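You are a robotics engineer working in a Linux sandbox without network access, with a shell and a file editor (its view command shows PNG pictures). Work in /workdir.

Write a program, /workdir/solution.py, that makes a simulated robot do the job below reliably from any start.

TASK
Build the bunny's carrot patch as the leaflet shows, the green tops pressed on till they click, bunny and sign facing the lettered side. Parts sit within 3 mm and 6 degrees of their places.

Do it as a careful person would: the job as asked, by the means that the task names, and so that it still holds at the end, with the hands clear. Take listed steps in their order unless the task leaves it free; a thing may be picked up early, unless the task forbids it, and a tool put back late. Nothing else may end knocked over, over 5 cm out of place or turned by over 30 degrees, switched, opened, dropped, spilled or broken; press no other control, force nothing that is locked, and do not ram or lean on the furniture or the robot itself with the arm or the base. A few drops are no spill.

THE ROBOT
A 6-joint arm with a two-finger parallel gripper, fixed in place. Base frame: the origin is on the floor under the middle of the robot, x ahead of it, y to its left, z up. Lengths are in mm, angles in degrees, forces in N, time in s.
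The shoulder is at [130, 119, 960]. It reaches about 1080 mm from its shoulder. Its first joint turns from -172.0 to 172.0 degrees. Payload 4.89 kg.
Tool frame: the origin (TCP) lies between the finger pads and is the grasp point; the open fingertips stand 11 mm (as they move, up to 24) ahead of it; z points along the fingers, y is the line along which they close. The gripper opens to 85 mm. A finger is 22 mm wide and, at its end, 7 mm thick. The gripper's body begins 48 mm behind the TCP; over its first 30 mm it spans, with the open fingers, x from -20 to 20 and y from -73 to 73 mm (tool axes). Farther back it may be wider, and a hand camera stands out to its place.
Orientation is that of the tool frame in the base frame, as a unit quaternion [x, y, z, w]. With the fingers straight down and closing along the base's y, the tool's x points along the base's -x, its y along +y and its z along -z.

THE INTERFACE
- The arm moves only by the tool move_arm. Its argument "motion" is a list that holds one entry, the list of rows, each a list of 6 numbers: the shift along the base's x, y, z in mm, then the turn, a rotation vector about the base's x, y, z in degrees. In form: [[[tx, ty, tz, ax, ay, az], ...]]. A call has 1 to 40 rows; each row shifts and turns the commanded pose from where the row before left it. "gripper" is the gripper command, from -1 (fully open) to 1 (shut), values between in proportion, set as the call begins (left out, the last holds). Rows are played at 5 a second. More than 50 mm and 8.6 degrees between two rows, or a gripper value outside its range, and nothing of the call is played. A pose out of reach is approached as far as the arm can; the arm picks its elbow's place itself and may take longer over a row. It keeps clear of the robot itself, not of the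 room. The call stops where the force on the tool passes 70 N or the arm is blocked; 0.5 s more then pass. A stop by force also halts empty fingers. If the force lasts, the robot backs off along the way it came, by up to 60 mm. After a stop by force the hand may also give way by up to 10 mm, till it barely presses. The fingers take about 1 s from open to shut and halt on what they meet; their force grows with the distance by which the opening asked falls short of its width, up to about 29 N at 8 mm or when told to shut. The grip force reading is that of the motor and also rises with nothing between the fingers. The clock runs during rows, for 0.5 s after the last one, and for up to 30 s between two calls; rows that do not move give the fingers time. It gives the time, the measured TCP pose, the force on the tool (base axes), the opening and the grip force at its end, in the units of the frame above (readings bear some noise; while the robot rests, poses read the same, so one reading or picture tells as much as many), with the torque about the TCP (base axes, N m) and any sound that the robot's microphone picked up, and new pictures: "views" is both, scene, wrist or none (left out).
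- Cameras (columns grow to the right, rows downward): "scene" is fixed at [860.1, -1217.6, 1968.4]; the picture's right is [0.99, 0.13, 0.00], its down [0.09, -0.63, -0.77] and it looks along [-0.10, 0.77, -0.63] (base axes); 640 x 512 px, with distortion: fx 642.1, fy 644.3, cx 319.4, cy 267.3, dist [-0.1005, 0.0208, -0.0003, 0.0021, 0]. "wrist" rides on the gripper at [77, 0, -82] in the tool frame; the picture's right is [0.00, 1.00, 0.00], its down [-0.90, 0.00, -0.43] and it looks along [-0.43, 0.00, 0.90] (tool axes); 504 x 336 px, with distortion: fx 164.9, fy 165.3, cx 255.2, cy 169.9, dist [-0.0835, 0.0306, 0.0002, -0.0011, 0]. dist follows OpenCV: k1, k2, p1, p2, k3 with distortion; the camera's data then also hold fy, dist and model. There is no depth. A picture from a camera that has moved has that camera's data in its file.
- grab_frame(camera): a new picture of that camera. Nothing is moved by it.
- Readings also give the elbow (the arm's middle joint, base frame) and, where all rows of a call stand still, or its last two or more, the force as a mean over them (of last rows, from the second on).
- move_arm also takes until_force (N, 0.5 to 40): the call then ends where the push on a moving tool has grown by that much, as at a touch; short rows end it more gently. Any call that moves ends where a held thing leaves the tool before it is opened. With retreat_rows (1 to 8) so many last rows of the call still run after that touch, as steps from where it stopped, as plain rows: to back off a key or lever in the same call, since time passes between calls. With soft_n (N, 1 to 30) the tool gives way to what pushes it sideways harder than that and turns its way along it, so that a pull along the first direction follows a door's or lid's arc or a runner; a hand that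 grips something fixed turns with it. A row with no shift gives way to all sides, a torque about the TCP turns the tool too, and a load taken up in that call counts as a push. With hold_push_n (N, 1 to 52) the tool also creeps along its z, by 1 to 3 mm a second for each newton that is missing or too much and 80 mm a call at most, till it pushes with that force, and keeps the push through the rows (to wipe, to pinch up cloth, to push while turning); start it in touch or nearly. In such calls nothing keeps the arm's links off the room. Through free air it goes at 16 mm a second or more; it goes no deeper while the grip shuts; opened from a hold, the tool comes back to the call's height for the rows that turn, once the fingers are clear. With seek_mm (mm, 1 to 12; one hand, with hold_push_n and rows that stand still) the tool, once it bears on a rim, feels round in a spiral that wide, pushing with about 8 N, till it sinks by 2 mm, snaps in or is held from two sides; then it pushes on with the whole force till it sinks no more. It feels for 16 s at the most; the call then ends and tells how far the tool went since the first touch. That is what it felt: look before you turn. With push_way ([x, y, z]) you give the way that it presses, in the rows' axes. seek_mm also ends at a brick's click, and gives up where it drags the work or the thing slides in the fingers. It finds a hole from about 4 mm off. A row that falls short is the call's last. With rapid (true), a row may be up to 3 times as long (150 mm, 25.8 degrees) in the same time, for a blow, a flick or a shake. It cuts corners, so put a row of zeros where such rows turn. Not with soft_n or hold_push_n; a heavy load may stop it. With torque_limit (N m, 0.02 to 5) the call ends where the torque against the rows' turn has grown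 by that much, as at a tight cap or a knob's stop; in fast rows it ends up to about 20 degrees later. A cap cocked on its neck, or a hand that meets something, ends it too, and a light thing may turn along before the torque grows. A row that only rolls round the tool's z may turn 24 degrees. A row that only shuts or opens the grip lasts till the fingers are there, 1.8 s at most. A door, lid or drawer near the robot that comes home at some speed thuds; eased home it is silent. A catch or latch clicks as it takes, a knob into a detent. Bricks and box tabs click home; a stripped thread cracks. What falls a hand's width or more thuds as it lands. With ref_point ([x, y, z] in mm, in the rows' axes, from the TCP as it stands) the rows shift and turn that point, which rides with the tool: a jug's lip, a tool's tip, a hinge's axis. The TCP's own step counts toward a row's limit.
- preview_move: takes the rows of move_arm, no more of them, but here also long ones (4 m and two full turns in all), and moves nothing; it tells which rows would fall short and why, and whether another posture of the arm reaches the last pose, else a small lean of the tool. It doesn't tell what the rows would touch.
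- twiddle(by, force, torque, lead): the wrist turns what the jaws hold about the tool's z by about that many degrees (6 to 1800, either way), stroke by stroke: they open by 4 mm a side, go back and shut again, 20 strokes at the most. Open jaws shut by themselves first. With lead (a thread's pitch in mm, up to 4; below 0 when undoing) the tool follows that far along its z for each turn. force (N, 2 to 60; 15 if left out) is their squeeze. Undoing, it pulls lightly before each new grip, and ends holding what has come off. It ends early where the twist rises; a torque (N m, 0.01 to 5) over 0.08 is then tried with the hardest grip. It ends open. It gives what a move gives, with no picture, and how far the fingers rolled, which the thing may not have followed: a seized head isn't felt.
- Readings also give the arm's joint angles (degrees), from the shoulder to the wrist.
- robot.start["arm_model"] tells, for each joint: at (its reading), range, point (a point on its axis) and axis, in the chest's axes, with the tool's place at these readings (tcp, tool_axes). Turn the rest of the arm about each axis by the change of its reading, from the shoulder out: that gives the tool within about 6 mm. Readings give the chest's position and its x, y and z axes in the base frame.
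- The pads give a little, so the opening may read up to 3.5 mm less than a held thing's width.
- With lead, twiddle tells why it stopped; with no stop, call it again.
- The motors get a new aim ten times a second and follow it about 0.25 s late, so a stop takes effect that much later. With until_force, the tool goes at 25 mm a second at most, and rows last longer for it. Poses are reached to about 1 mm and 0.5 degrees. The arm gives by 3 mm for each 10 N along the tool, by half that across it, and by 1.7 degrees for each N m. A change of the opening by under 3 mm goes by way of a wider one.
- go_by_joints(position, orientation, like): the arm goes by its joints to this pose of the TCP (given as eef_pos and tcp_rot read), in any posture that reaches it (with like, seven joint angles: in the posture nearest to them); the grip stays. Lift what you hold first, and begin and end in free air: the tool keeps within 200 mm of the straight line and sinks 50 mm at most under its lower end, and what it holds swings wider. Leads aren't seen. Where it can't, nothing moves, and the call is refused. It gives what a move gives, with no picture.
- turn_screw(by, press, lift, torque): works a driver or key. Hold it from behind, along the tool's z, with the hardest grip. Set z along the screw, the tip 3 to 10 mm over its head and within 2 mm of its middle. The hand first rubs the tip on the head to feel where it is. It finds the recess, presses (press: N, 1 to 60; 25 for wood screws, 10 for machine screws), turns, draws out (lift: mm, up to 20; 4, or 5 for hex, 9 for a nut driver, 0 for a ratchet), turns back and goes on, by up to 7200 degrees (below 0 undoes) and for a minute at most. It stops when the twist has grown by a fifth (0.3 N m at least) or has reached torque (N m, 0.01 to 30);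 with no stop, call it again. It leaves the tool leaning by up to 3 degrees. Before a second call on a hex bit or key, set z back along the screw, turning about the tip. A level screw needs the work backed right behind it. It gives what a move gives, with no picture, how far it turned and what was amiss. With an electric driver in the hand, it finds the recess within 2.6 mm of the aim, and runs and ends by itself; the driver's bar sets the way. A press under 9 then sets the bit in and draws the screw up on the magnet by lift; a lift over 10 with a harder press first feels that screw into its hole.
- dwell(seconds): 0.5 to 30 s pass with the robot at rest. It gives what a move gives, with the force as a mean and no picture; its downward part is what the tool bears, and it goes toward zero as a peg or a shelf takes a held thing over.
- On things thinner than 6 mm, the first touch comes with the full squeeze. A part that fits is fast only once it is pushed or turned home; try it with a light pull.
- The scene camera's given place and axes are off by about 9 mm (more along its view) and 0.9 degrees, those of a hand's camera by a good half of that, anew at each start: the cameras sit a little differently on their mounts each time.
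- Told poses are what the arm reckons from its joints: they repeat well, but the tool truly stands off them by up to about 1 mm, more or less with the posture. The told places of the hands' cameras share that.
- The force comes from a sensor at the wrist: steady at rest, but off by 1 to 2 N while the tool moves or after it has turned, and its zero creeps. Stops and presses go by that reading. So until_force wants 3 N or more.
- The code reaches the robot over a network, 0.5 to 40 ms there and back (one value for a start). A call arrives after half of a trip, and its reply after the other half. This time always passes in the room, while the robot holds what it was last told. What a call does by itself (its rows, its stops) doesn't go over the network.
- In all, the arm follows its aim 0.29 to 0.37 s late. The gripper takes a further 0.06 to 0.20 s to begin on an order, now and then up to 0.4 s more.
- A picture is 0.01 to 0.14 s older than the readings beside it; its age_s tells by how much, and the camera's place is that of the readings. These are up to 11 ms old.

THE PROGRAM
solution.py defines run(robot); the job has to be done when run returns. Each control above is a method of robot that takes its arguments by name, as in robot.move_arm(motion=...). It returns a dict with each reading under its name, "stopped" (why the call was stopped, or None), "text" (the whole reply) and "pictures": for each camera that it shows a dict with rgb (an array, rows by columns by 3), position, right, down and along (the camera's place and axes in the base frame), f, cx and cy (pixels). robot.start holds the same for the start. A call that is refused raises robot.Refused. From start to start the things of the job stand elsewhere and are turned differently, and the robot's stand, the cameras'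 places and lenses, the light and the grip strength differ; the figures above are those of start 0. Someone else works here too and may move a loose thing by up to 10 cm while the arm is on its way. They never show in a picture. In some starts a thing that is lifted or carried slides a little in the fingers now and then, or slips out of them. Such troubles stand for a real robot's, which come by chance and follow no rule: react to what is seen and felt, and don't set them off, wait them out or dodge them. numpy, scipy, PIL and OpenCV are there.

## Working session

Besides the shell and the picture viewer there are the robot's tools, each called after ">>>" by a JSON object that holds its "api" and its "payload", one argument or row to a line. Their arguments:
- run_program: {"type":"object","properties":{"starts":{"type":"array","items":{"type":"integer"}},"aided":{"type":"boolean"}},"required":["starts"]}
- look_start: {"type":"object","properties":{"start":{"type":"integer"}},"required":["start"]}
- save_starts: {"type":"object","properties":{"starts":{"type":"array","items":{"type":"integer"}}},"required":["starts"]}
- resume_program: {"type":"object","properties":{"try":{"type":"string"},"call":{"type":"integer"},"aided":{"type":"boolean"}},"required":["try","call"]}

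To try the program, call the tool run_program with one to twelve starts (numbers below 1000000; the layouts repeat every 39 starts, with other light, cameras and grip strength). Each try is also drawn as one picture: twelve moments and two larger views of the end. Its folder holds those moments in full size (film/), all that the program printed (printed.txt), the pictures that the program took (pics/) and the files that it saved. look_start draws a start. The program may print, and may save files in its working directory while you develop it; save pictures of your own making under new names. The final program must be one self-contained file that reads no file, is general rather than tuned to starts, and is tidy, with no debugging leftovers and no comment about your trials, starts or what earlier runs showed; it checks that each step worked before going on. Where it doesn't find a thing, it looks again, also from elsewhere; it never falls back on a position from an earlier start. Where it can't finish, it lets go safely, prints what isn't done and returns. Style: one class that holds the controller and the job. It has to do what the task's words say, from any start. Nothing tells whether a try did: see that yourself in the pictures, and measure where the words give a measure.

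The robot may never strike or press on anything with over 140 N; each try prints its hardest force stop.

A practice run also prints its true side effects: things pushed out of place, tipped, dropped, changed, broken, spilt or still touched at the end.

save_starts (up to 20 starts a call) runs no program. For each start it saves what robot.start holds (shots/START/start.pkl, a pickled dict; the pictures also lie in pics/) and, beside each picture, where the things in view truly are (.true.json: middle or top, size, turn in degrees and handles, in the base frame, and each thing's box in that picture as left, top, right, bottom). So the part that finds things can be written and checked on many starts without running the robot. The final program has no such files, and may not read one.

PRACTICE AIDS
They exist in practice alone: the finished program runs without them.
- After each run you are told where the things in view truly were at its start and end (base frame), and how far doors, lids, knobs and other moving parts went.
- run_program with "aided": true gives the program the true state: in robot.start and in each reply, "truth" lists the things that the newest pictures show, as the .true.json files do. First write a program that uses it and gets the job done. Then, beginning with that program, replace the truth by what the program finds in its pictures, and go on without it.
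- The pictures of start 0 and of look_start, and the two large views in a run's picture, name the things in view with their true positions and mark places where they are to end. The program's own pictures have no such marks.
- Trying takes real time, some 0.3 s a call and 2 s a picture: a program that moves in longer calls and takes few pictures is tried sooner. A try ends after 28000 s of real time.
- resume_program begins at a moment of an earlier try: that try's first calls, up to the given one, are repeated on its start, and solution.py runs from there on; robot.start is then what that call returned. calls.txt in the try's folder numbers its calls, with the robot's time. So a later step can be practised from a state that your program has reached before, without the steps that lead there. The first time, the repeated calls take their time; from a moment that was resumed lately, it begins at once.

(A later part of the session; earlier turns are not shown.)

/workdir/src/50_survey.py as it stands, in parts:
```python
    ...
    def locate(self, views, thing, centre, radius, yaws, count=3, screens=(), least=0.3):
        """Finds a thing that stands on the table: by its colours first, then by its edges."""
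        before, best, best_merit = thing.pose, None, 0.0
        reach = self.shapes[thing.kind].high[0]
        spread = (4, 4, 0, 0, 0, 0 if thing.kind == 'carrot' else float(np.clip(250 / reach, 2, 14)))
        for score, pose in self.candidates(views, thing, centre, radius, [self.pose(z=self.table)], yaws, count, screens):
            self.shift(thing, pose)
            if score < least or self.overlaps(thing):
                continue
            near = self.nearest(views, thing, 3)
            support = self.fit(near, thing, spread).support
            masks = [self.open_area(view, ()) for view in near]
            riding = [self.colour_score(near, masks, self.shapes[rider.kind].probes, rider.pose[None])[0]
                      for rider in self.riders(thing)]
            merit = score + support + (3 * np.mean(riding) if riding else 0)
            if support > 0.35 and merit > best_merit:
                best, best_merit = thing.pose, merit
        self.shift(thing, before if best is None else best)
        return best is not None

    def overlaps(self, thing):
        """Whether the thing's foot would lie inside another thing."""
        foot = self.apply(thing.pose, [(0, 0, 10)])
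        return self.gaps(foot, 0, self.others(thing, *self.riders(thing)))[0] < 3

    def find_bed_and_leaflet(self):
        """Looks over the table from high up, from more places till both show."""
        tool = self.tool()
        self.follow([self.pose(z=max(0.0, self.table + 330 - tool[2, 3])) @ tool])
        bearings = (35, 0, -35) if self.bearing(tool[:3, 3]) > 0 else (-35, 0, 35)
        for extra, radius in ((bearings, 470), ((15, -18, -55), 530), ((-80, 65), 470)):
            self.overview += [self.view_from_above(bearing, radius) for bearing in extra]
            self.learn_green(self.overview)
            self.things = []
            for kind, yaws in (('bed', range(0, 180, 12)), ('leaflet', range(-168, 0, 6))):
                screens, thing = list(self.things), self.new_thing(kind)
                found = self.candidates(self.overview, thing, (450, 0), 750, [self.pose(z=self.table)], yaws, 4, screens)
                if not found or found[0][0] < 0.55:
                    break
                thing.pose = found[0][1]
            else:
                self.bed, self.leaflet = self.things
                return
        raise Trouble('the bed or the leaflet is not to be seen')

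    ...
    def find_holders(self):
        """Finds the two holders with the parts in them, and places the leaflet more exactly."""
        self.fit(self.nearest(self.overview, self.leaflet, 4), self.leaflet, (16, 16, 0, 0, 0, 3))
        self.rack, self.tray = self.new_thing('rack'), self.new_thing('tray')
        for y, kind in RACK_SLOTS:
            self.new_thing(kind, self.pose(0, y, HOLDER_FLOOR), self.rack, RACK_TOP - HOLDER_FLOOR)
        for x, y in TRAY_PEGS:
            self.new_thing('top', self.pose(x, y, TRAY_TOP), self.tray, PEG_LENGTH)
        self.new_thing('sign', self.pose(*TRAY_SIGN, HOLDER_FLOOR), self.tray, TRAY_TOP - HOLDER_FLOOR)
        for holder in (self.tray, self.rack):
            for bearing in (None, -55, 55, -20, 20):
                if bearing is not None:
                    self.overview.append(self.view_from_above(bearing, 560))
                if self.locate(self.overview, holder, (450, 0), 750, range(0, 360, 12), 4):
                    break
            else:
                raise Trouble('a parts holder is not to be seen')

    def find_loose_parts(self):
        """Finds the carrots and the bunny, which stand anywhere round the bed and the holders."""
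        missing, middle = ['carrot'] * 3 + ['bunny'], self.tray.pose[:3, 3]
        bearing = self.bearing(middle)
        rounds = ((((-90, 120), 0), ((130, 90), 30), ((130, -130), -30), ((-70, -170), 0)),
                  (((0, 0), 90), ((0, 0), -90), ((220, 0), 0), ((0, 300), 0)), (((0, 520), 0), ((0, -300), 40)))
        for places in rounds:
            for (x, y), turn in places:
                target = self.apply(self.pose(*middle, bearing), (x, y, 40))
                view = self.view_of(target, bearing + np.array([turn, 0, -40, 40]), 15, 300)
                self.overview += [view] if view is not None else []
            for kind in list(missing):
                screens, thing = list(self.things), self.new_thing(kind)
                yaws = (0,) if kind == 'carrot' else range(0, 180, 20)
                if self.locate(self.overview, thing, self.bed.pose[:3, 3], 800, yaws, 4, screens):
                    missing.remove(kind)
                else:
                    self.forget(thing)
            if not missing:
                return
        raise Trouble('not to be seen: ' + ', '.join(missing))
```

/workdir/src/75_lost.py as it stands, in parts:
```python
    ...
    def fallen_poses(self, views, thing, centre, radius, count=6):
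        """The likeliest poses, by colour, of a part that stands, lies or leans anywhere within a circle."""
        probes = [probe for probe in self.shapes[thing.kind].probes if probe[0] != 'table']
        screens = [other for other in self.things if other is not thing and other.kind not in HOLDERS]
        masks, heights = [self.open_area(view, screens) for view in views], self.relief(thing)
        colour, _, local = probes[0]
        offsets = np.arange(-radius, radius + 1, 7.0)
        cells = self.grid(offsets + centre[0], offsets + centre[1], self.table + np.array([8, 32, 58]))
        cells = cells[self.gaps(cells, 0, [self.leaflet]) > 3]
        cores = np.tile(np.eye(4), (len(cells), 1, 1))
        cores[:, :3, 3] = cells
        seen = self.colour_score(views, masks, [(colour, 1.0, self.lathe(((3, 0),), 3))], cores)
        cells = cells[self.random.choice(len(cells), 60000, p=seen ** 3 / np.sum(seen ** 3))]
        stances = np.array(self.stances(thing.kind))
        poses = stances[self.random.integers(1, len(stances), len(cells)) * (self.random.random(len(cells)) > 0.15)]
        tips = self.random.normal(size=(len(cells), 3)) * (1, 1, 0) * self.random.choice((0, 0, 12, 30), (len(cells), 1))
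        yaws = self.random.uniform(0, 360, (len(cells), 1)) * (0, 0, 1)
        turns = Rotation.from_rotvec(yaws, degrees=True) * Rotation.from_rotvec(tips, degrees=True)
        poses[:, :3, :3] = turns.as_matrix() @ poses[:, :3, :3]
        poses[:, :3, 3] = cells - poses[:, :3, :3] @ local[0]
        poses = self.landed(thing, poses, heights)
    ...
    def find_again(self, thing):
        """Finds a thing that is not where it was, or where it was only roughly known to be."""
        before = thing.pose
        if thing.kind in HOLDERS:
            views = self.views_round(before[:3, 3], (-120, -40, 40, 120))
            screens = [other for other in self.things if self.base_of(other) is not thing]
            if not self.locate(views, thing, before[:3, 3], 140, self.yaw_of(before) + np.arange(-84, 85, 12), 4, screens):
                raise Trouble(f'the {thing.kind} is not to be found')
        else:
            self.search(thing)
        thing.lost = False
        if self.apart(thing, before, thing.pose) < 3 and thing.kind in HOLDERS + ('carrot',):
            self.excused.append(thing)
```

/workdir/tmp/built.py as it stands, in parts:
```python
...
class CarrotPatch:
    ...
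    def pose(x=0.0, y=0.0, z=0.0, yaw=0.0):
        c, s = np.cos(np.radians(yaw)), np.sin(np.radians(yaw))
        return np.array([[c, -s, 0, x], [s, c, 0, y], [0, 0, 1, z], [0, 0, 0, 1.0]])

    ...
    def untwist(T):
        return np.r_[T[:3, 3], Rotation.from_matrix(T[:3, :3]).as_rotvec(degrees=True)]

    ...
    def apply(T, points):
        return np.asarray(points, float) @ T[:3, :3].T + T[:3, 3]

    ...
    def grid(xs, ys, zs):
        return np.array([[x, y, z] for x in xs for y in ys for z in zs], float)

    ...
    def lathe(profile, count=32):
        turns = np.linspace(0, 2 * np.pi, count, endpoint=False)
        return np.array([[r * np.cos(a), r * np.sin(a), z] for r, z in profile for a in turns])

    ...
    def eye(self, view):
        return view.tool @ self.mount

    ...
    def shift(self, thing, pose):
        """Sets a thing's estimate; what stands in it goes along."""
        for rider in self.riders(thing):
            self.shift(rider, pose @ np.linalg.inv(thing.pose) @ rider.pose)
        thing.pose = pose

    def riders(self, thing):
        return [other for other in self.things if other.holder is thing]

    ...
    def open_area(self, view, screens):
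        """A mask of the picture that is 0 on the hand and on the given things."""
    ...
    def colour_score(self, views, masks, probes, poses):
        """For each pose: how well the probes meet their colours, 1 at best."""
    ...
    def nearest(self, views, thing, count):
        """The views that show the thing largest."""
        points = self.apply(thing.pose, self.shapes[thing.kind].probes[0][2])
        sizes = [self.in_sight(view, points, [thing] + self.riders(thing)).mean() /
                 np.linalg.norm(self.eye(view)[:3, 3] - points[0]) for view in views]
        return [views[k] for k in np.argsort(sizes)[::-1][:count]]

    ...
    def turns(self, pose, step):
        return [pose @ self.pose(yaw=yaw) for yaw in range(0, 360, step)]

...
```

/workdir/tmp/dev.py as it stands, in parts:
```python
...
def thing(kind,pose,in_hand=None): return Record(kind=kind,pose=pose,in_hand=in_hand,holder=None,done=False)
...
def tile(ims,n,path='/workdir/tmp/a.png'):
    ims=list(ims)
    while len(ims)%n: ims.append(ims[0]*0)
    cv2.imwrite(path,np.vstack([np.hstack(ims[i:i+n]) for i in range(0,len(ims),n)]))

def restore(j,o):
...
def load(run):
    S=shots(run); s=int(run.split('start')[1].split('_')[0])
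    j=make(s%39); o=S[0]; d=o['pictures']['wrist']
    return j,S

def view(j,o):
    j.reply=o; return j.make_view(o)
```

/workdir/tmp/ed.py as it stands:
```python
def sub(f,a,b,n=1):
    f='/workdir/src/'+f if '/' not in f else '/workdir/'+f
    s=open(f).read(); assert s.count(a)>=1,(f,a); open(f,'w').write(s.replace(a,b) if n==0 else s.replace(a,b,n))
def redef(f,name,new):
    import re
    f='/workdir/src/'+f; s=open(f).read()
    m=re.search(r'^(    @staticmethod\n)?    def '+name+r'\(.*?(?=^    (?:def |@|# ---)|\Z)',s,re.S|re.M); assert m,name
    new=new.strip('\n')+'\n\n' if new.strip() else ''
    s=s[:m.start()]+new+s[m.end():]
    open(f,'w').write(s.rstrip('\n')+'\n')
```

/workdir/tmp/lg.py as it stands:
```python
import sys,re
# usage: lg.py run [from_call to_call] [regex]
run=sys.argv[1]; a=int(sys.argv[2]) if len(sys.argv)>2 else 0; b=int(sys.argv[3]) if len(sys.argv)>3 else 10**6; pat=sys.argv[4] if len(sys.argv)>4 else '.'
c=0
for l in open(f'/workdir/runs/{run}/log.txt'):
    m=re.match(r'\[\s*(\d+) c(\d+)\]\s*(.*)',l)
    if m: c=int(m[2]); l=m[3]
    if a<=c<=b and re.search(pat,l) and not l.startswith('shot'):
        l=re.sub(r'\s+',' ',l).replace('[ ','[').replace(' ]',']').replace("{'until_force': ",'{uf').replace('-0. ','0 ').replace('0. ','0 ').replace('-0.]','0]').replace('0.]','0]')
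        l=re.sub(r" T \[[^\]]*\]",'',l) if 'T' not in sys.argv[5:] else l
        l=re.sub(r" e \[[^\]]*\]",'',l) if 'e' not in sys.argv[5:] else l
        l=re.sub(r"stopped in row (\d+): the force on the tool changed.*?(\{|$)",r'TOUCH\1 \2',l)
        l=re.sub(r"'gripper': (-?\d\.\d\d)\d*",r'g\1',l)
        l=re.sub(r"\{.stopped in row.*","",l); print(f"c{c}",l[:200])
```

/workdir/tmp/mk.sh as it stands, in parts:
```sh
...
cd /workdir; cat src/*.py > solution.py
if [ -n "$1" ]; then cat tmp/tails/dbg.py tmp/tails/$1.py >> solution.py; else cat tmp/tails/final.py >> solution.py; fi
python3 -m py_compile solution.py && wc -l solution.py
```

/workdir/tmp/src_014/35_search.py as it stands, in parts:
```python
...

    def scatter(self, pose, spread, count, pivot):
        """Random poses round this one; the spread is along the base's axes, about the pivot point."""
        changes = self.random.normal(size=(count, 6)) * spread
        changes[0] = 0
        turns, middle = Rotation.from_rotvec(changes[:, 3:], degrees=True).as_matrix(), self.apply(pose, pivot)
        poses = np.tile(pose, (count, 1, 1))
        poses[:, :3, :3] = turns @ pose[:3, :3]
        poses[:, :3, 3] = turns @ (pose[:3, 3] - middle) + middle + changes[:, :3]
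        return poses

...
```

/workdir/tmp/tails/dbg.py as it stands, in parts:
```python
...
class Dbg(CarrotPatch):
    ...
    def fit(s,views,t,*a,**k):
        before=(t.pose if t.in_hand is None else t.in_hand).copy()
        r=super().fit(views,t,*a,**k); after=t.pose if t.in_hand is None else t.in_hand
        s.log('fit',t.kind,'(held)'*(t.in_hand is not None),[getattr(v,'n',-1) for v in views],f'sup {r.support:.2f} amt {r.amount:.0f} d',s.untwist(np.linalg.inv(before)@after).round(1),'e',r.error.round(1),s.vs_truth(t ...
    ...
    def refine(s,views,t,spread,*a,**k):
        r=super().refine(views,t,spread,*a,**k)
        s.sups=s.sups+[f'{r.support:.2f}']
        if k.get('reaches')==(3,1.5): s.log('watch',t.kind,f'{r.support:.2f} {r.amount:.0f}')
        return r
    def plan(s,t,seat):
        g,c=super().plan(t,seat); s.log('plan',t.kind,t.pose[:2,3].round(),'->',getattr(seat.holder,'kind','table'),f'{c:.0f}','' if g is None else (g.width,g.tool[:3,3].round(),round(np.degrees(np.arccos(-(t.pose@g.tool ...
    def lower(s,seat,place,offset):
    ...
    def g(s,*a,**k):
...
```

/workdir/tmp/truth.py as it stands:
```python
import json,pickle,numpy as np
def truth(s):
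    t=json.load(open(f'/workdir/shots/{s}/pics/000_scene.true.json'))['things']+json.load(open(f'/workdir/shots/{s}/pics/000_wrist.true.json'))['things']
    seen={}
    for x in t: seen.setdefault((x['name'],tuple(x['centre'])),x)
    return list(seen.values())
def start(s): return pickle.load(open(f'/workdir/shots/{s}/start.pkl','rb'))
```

```bash
cd /workdir; python3 tmp/lg.py 015_start19 19 27 'fit|locate' | cut -c1-150 | tail -22; cd tmp; cat > t37.py <<'E'
from dev import *
import time
def rid(j,V,h):
    near=j.nearest(V,h,3); masks=[j.open_area(v,()) for v in near]; out=[]
    for r in j.riders(h):
        b=r.pose; f=j.refine(near,r,(.5,.5,.3,.3,.1,.3)); r.pose=b
        out.append((j.colour_score(near,masks,j.shapes[r.kind].probes,r.pose[None])[0],f.support))
    return np.array(out)
for run in sys.argv[1:]:
    j,S=load(run); n=next(k for k,o in enumerate(S) if sum(t['kind']=='carrot' for t in o['state']['things'])==3); restore(j,S[n]); V=[view(j,o) for o in S[:n]]
    a=rid(j,V,j.rack); j.shift(j.rack,j.rack.pose@j.pose(yaw=180)); b=rid(j,V,j.rack)
    print(run,n,'col',a[:,0],b[:,0],'sup',a[:,1],b[:,1],'d',round(min(np.linalg.norm(j.eye(v)[:3,3]-j.rack.pose[:3,3]) for v in V)))
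E
python3 t37.py 015_start19 015_start3 012_start19 014_start20 014_start10 014_start13 014_start16 014_start21 013_start2 013_start8
```

```text
c19 fit rack [7, 8, 3] sup 0.60 amt 263 d [-1.2 -0.1 0 0 0 0.3] vs [0.5 0.3 -0.4] yaw 179.3 tilt 0.0/0
c19 fit rack [3, 7, 8] sup 0.19 amt 288 d [-5. 0.5 0 0 0 2.3] vs [-35.8 5.8 -0.4] yaw 135.4 tilt 0.0/0
c19 fit rack [7, 3, 8] sup 0.24 amt 285 d [3.5 4.7 0 0 0 4.7] vs [-7. -16. -0.4] yaw -94.0 tilt 0.0/0
c27 > locate carrot
c27 fit carrot [10, 7, 3] sup 0.77 amt 359 d [-1. 0.2 0 0 0 0] vs [-0.3 -0.1 -0.4] yaw -164.0 tilt 0.0/0
c27 fit carrot [11, 10, 12] sup 0.75 amt 182 d [0.2 -1.8 0 0 0 0] vs [-0.7 -0.3 -0.4] yaw 7.0 tilt 0.0/0
c27 fit carrot [10, 11, 9] sup 0.78 amt 175 d [0.4 0.3 0 0 0 0] vs [-0.5 0.1 -0.4] yaw 135.0 tilt 0.0/0
c27 fit carrot [10, 11, 9] sup 0.78 amt 175 d [-4. 6.8 0 0 0 0] vs [-0.5 0 -0.4] yaw 135.0 tilt 0.0/0
c27 > locate carrot
c27 fit carrot [11, 10, 12] sup 0.76 amt 182 d [0.1 -1.9 0 0 0 0] vs [-0.7 -0.3 -0.4] yaw 7.0 tilt 0.0/0
c27 fit carrot [10, 11, 9] sup 0.77 amt 175 d [0.4 0.4 0 0 0 0] vs [-0.5 0.1 -0.4] yaw 135.0 tilt 0.0/0
c27 fit carrot [11, 10, 12] sup 0.75 amt 182 d [1. 6.4 0 0 0 0] vs [-0.7 -0.3 -0.4] yaw 7.0 tilt 0.0/0
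c27 fit carrot [10, 11, 9] sup 0.77 amt 175 d [-1.1 10.1 0 0 0 0] vs [-0.5 0 -0.4] yaw 135.0 tilt 0.0/0
c27 > locate carrot
c27 fit carrot [11, 10, 12] sup 0.76 amt 182 d [0.2 -2. 0 0 0 0] vs [-0.7 -0.3 -0.4] yaw 7.0 tilt 0.0/0
c27 fit carrot [11, 10, 12] sup 0.76 amt 182 d [0.5 6.8 0 0 0 0] vs [-0.7 -0.3 -0.4] yaw 7.0 tilt 0.0/0
c27 fit carrot [11, 10, 12] sup 0.75 amt 182 d [-3.1 -4.5 0 0 0 0] vs [-0.7 -0.3 -0.4] yaw 7.0 tilt 0.0/0
c27 > locate bunny
c27 fit bunny [5, 8, 3] sup 0.65 amt 432 d [0 -1.9 0 0 0 10.7] vs [-0.2 0.1 0.1] yaw -0.1 tilt 0.0/0
c27 fit bunny [5, 8, 9] sup 0.22 amt 529 d [1.9 -0.6 0 0 0 -10.9] vs [14.4 -2.4 0.1] yaw -137.1 tilt 0.0/0
c27 fit bunny [5, 8, 9] sup 0.28 amt 440 d [3.9 1.4 0 0 0 0.1] vs [10.9 3. 0.1] yaw -76.7 tilt 0.0/0
c27 fit bunny [8, 5, 3] sup 0.28 amt 382 d [2.6 -0.5 0 0 0 -6.1] vs [-11.5 -1.9 0.1] yaw -105.5 tilt 0.0/0
015_start19 13 col [0.43 0.36 0.3  0.39] [0.41 0.29 0.32 0.41] sup [0.34 0.29 0.22 0.3 ] [0.49 0.43 0.47 0.47] d 277
015_start3 13 col [0.43 0.33 0.42 0.53] [0.47 0.38 0.29 0.4 ] sup [0.56 0.52 0.46 0.44] [0.28 0.26 0.21 0.19] d 281
012_start19 13 col [0.41 0.28 0.32 0.43] [0.46 0.32 0.29 0.4 ] sup [0.52 0.45 0.46 0.48] [0.33 0.26 0.21 0.32] d 277
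014_start20 13 col [0.62 0.42 0.35 0.41] [0.39 0.35 0.35 0.49] sup [0.7  0.74 0.74 0.72] [0.35 0.38 0.36 0.42] d 269
014_start10 13 col [0.64 0.56 0.49 0.43] [0.44 0.49 0.44 0.49] sup [0.74 0.76 0.69 0.73] [0.41 0.43 0.37 0.33] d 285
014_start13 13 col [0.46 0.51 0.56 0.54] [0.5  0.46 0.41 0.36] sup [0.64 0.7  0.57 0.63] [0.37 0.29 0.35 0.21] d 260
014_start16 13 col [0.69 0.52 0.49 0.48] [0.41 0.45 0.4  0.56] sup [0.66 0.62 0.64 0.66] [0.41 0.43 0.3  0.35] d 334
014_start21 13 col [0.48 0.32 0.29 0.39] [0.34 0.28 0.25 0.36] sup [0.58 0.59 0.55 0.53] [0.25 0.3  0.24 0.25] d 304
013_start2 13 col [0.44 0.42 0.53 0.51] [0.48 0.51 0.35 0.36] sup [0.77 0.72 0.73 0.68] [0.35 0.43 0.27 0.34] d 293
013_start8 13 col [0.68 0.49 0.46 0.47] [0.47 0.45 0.41 0.55] sup [0.43 0.47 0.45 0.47] [0.28 0.3  0.25 0.23] d 281
```

```bash
cd /workdir; python3 tmp/lg.py 015_start19 186 191 'move' | cut -c1-250; python3 tmp/lg.py 015_start19 191 9999 'DROP|SEARCH|FOUND|TROUBLE|Error' | cut -c1-150;  cd tmp; python3 - <<'E'
from ed import *
redef('50_survey.py','locate','''
    def locate(self, views, thing, centre, radius, yaws, screens=()):
        """Finds a thing that stands on the table: by its colours first, then by its edges."""
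        before, best, best_merit = thing.pose, None, 0.0
        reach = self.shapes[thing.kind].high[0]
        spread = (4, 4, 0, 0, 0, 0 if thing.kind == 'carrot' else float(np.clip(250 / reach, 2, 14)))
        found = self.candidates(views, thing, centre, radius, yaws, screens)
        if found and self.riders(thing) and np.ptp(yaws) > 180:
            found += [(found[0][0], pose) for pose in self.turns(found[0][1], 90)[1:]]
        for score, pose in found:
            self.shift(thing, pose)
            if score < 0.3 or self.overlaps(thing):
                continue
            near = self.nearest(views, thing, 3)
            support = self.fit(near, thing, spread).support
            riding = [self.backing(near, rider) for rider in self.riders(thing)]
            merit = score + support + (3 * np.mean(riding) if riding else 0)
            if support > 0.35 and merit > best_merit:
                best, best_merit = thing.pose, merit
        self.shift(thing, before if best is None else best)
        return best is not None

    def backing(self, views, thing):
        """How well the pictures bear out a part at its estimate, by edges and by colour."""
        before, masks = thing.pose, [self.open_area(view, ()) for view in views]
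        support = self.refine(views, thing, (0.5, 0.5, 0.3, 0.3, 0.1, 0.3)).support
        self.shift(thing, before)
        return support + 0.5 * self.colour_score(views, masks, self.shapes[thing.kind].probes, before[None])[0]
''')
redef('35_search.py','candidates','''
    def candidates(self, views, thing, centre, radius, yaws, screens):
        """The likeliest poses, by colour, of a thing that stands on the table within a circle: (score, pose)."""
        shape, back = self.shapes[thing.kind], np.linalg.inv(thing.pose)
        probes = list(shape.probes)
        for rider in self.riders(thing):
            probes += [(colour, 0.15 * share, self.apply(back @ rider.pose, local))
                       for colour, share, local in self.shapes[rider.kind].probes]
        masks = [self.open_area(view, screens) for view in views]
        step = float(np.clip(shape.high[0] / 8, 6, 14))
        offsets, (colour, _, (core, *_)) = np.arange(-radius, radius + 1, step), probes[0]
        cells = self.grid(offsets + centre[0], offsets + centre[1], (self.table + core[2],))
        cells = cells[np.linalg.norm(cells[:, :2] - centre[:2], axis=1) <= radius]
        seen = self.colour_at(views, masks, colour, cells, step / 2)
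        likely = cells[np.argsort(-seen)[:min(np.sum(seen > 0.2), 2500)]]
        trials = np.repeat([self.pose(yaw=yaw) for yaw in yaws], len(likely), 0)
        trials[:, :3, 3] = np.tile(likely, (len(yaws), 1)) - trials[:, :3, :3] @ core
        scores = self.colour_score(views, masks, probes, trials) if len(trials) else np.zeros(0)
        spread, found = np.array([step / 2, step / 2, 0, 0, 0, 6.0 * (len(yaws) > 1)]), []
        while len(found) < 4 and len(scores) and scores.max() > 0.25:
            pose = first = trials[np.argmax(scores)]
            for scale in (1.0, 1.0, 0.5, 0.3):
                poses = self.scatter(pose, scale * spread, 200, core)
                fine = self.colour_score(views, masks, probes, poses)
                pose = poses[np.argmax(fine)]
            found.append((fine.max(), pose))
            apart = np.linalg.norm(trials[:, :3, 3] - first[:3, 3], axis=1) > 5 * step
            turned = np.einsum('nij,ij->n', trials[:, :3, :3], first[:3, :3]) < 1 + 2 * np.cos(np.radians(40))
            trials, scores = trials[apart | turned], scores[apart | turned]
        return sorted(found, key=lambda entry: -entry[0])
''')
sub('35_search.py',"""    def scatter(self""","""    def colour_at(self, views, masks, colour, points, radius):
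        \"\"\"For each point: how well the colour shows close round it.\"\"\"
        poses = np.tile(np.eye(4), (len(points), 1, 1))
        poses[:, :3, 3] = points
        return self.colour_score(views, masks, [(colour, 1.0, self.lathe(((radius, 0),), 3))], poses)

    def scatter(self""")
sub('75_lost.py',"""        cores = np.tile(np.eye(4), (len(cells), 1, 1))
        cores[:, :3, 3] = cells
        seen = self.colour_score(views, masks, [(colour, 1.0, self.lathe(((3, 0),), 3))], cores)
""","""        seen = self.colour_at(views, masks, colour, cells, 3)
""")
sub('50_survey.py',"750, [self.pose(z=self.table)], yaws, 4, screens)","750, yaws, screens)")
sub('50_survey.py',"range(0, 360, 12), 4):","range(0, 360, 12)):")
sub('50_survey.py',"800, yaws, 4, screens)","800, yaws, screens)")
sub('75_lost.py',"12), 4, screens)","12), screens)")
sub('tmp/tails/dbg.py',"np.arccos(-(t.pose@g.tool)[2,2])","np.arccos(min(1,-(t.pose@g.tool)[2,2]))")
E
cat > t38.py <<'E'
# offline survey replay
from dev import *
from t35 import vs
import time
for run in sys.argv[1:]:
    j,S=load(run); n=next(k for k,o in enumerate(S) if sum(t['kind']=='carrot' for t in o['state']['things'])==3); restore(j,S[n]); V=[view(j,o) for o in S[:n]]
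    old={k:getattr(j,k).pose for k in('rack','tray')}; oldl=[t.pose for t in j.things if t.kind in('carrot','bunny')]
    j.things=[j.bed,j.leaflet]; j.overview=V[:9]; t0=time.time(); j.find_holders()
    j.overview=V; j.view_of=lambda *a,**k:None; j.find_loose_parts()
    print(run,f'{time.time()-t0:.0f}s',*[(k,j.untwist(np.linalg.inv(old[k])@getattr(j,k).pose)[[0,1,5]].round()) for k in old],[round(min(np.linalg.norm(t.pose[:3,3]-p[:3,3]) for p in oldl)) for t in j.things if t.kind in('carrot','bunny')],flush=True)
E
python3 t38.py 015_start19 015_start3 014_start20 014_start10 > o1.txt & python3 t38.py 014_start13 014_start16 014_start21 013_start2 013_start8 > o2.txt; wait; cat o1.txt o2.txt
```

```text
c187 move t436 8 -> [702.7, -196.0, 988.1] err [0 0.7 -0.1 -0.1 0.4 -0.1] F [-0.9, -1.0, 0.2] w 14.0 0.0 
c189 move t446 22 -> [195.4, 146.5, 934.2] err [-0.2 -0.2 0.2 0.2 -0.1 0.1] F [3.5, 3.1, -2.0] w 14.0 0.1 
c191 move t449 14 -> [191.2, 145.1, 934.1] err [0.7 0.4 0.1 0.6 1.1 -21.] F [0.4, 0.4, 0.1] w 14.0 0.1 {'out of reach, approached as far as the arm can': "row 11 (row 11: the arm would meet the robot's bod
c191 ! TROUBLE the arm fell short of its aim
c191 SEARCH short fence first shot 77
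c205 FOUND short fence None [331. -98.] z 747-811 vs [-43.4 -37.5 6.5] yaw 179.5 tilt 172.8/0
c205 SEARCH short fence first shot 84
c219 FOUND short fence None [327. -78.] z 747-808 vs [-45.7 -16.5 5.5] yaw 179.7 tilt 172.6/0
c219 ! TROUBLE there is no way to bring the short fence to its place
c300 DROP carrot [577.7, -429.0, 971.5] stopped in row 18: the held thing left the tool; the commanded pose is now the measured one 21 {} t 719.9
c300 ! TROUBLE the carrot is not where it was
c300 SEARCH carrot first shot 120
c314 FOUND carrot None [614. -441.] z 740-766 vs [0.1 -0.6 0.2] yaw 2.3 tilt 85.1/85
c341 ValueError: cannot convert float NaN to integer 
c341 ValueError: cannot convert float NaN to integer 
c341 ValueError: cannot convert float NaN to integer 
015_start19 19s ('rack', array([  -0.,    0., -180.])) ('tray', array([-0.,  0.,  0.])) [0, 0, 0, 0]
015_start3 18s ('rack', array([ 0., -0.,  0.])) ('tray', array([ 0., -0., -0.])) [0, 0, 0, 0]
014_start20 17s ('rack', array([ 0.,  0., -0.])) ('tray', array([ 0., -0., -0.])) [0, 0, 0, 0]
014_start10 16s ('rack', array([0., 0., 0.])) ('tray', array([-0., -0., -0.])) [0, 0, 0, 0]
014_start13 19s ('rack', array([-0.,  0.,  0.])) ('tray', array([-0., -0.,  0.])) [0, 0, 0, 0]
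014_start16 19s ('rack', array([ 0., -0.,  0.])) ('tray', array([-0.,  0.,  0.])) [0, 0, 0, 0]
014_start21 16s ('rack', array([-0., -0.,  0.])) ('tray', array([-0., -0., -0.])) [0, 0, 0, 0]
013_start2 16s ('rack', array([-0.,  0., -0.])) ('tray', array([-0.,  0., -0.])) [0, 0, 0, 0]
013_start8 12s ('rack', array([ 0., -0., -0.])) ('tray', array([ 0., -0., -0.])) [0, 0, 0, 0]
```

```bash
cd /workdir; ls; ls src tmp tmp/tails; wc -l src/*.py
```

```text
__pycache__
pics
runs
shots
solution.py
src
start0
tmp
src:
00_head.py
05_init.py
10_geom.py
20_shapes.py
30_fit.py
35_search.py
40_arm.py
50_survey.py
60_plan.py
70_track.py
75_lost.py
80_job.py

tmp:
a.png
b.png
base.py
built.py
cal6.npy
cam.py
dev.py
ed.py
lay.py
lg.py
m.py
m0.png
m1.png
m2.png
mk.sh
mont.py
mount18.npy
mount2.npy
mount5.npy
o1.txt
o2.txt
ov.py
ov2.py
ov3.py
src_014
t1.py
t10.py
t11.py
t12.py
t13.py
t14.py
t15.py
t16.py
t17.py
t18.py
t19.py
t2.py
t20.py
t21.py
t22.py
t23.py
t24.py
t25.py
t26.py
t27.py
t28.py
t29.py
t3.py
t30.py
t31.py
t32.py
t33.py
t34.py
t35.py
t36.py
t37.py
t38.py
t4.py
t5.py
t6.py
t7.py
t8.py
t9.py
tails
truth.py
world.py

tmp/tails:
arm.py
dbg.py
full.py
stats.py
survey.py
    87 src/00_head.py
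    18 src/05_init.py
   126 src/10_geom.py
   125 src/20_shapes.py
   244 src/30_fit.py
    98 src/35_search.py
   226 src/40_arm.py
   187 src/50_survey.py
   174 src/60_plan.py
   168 src/70_track.py
   175 src/75_lost.py
   188 src/80_job.py
  1816 total
```

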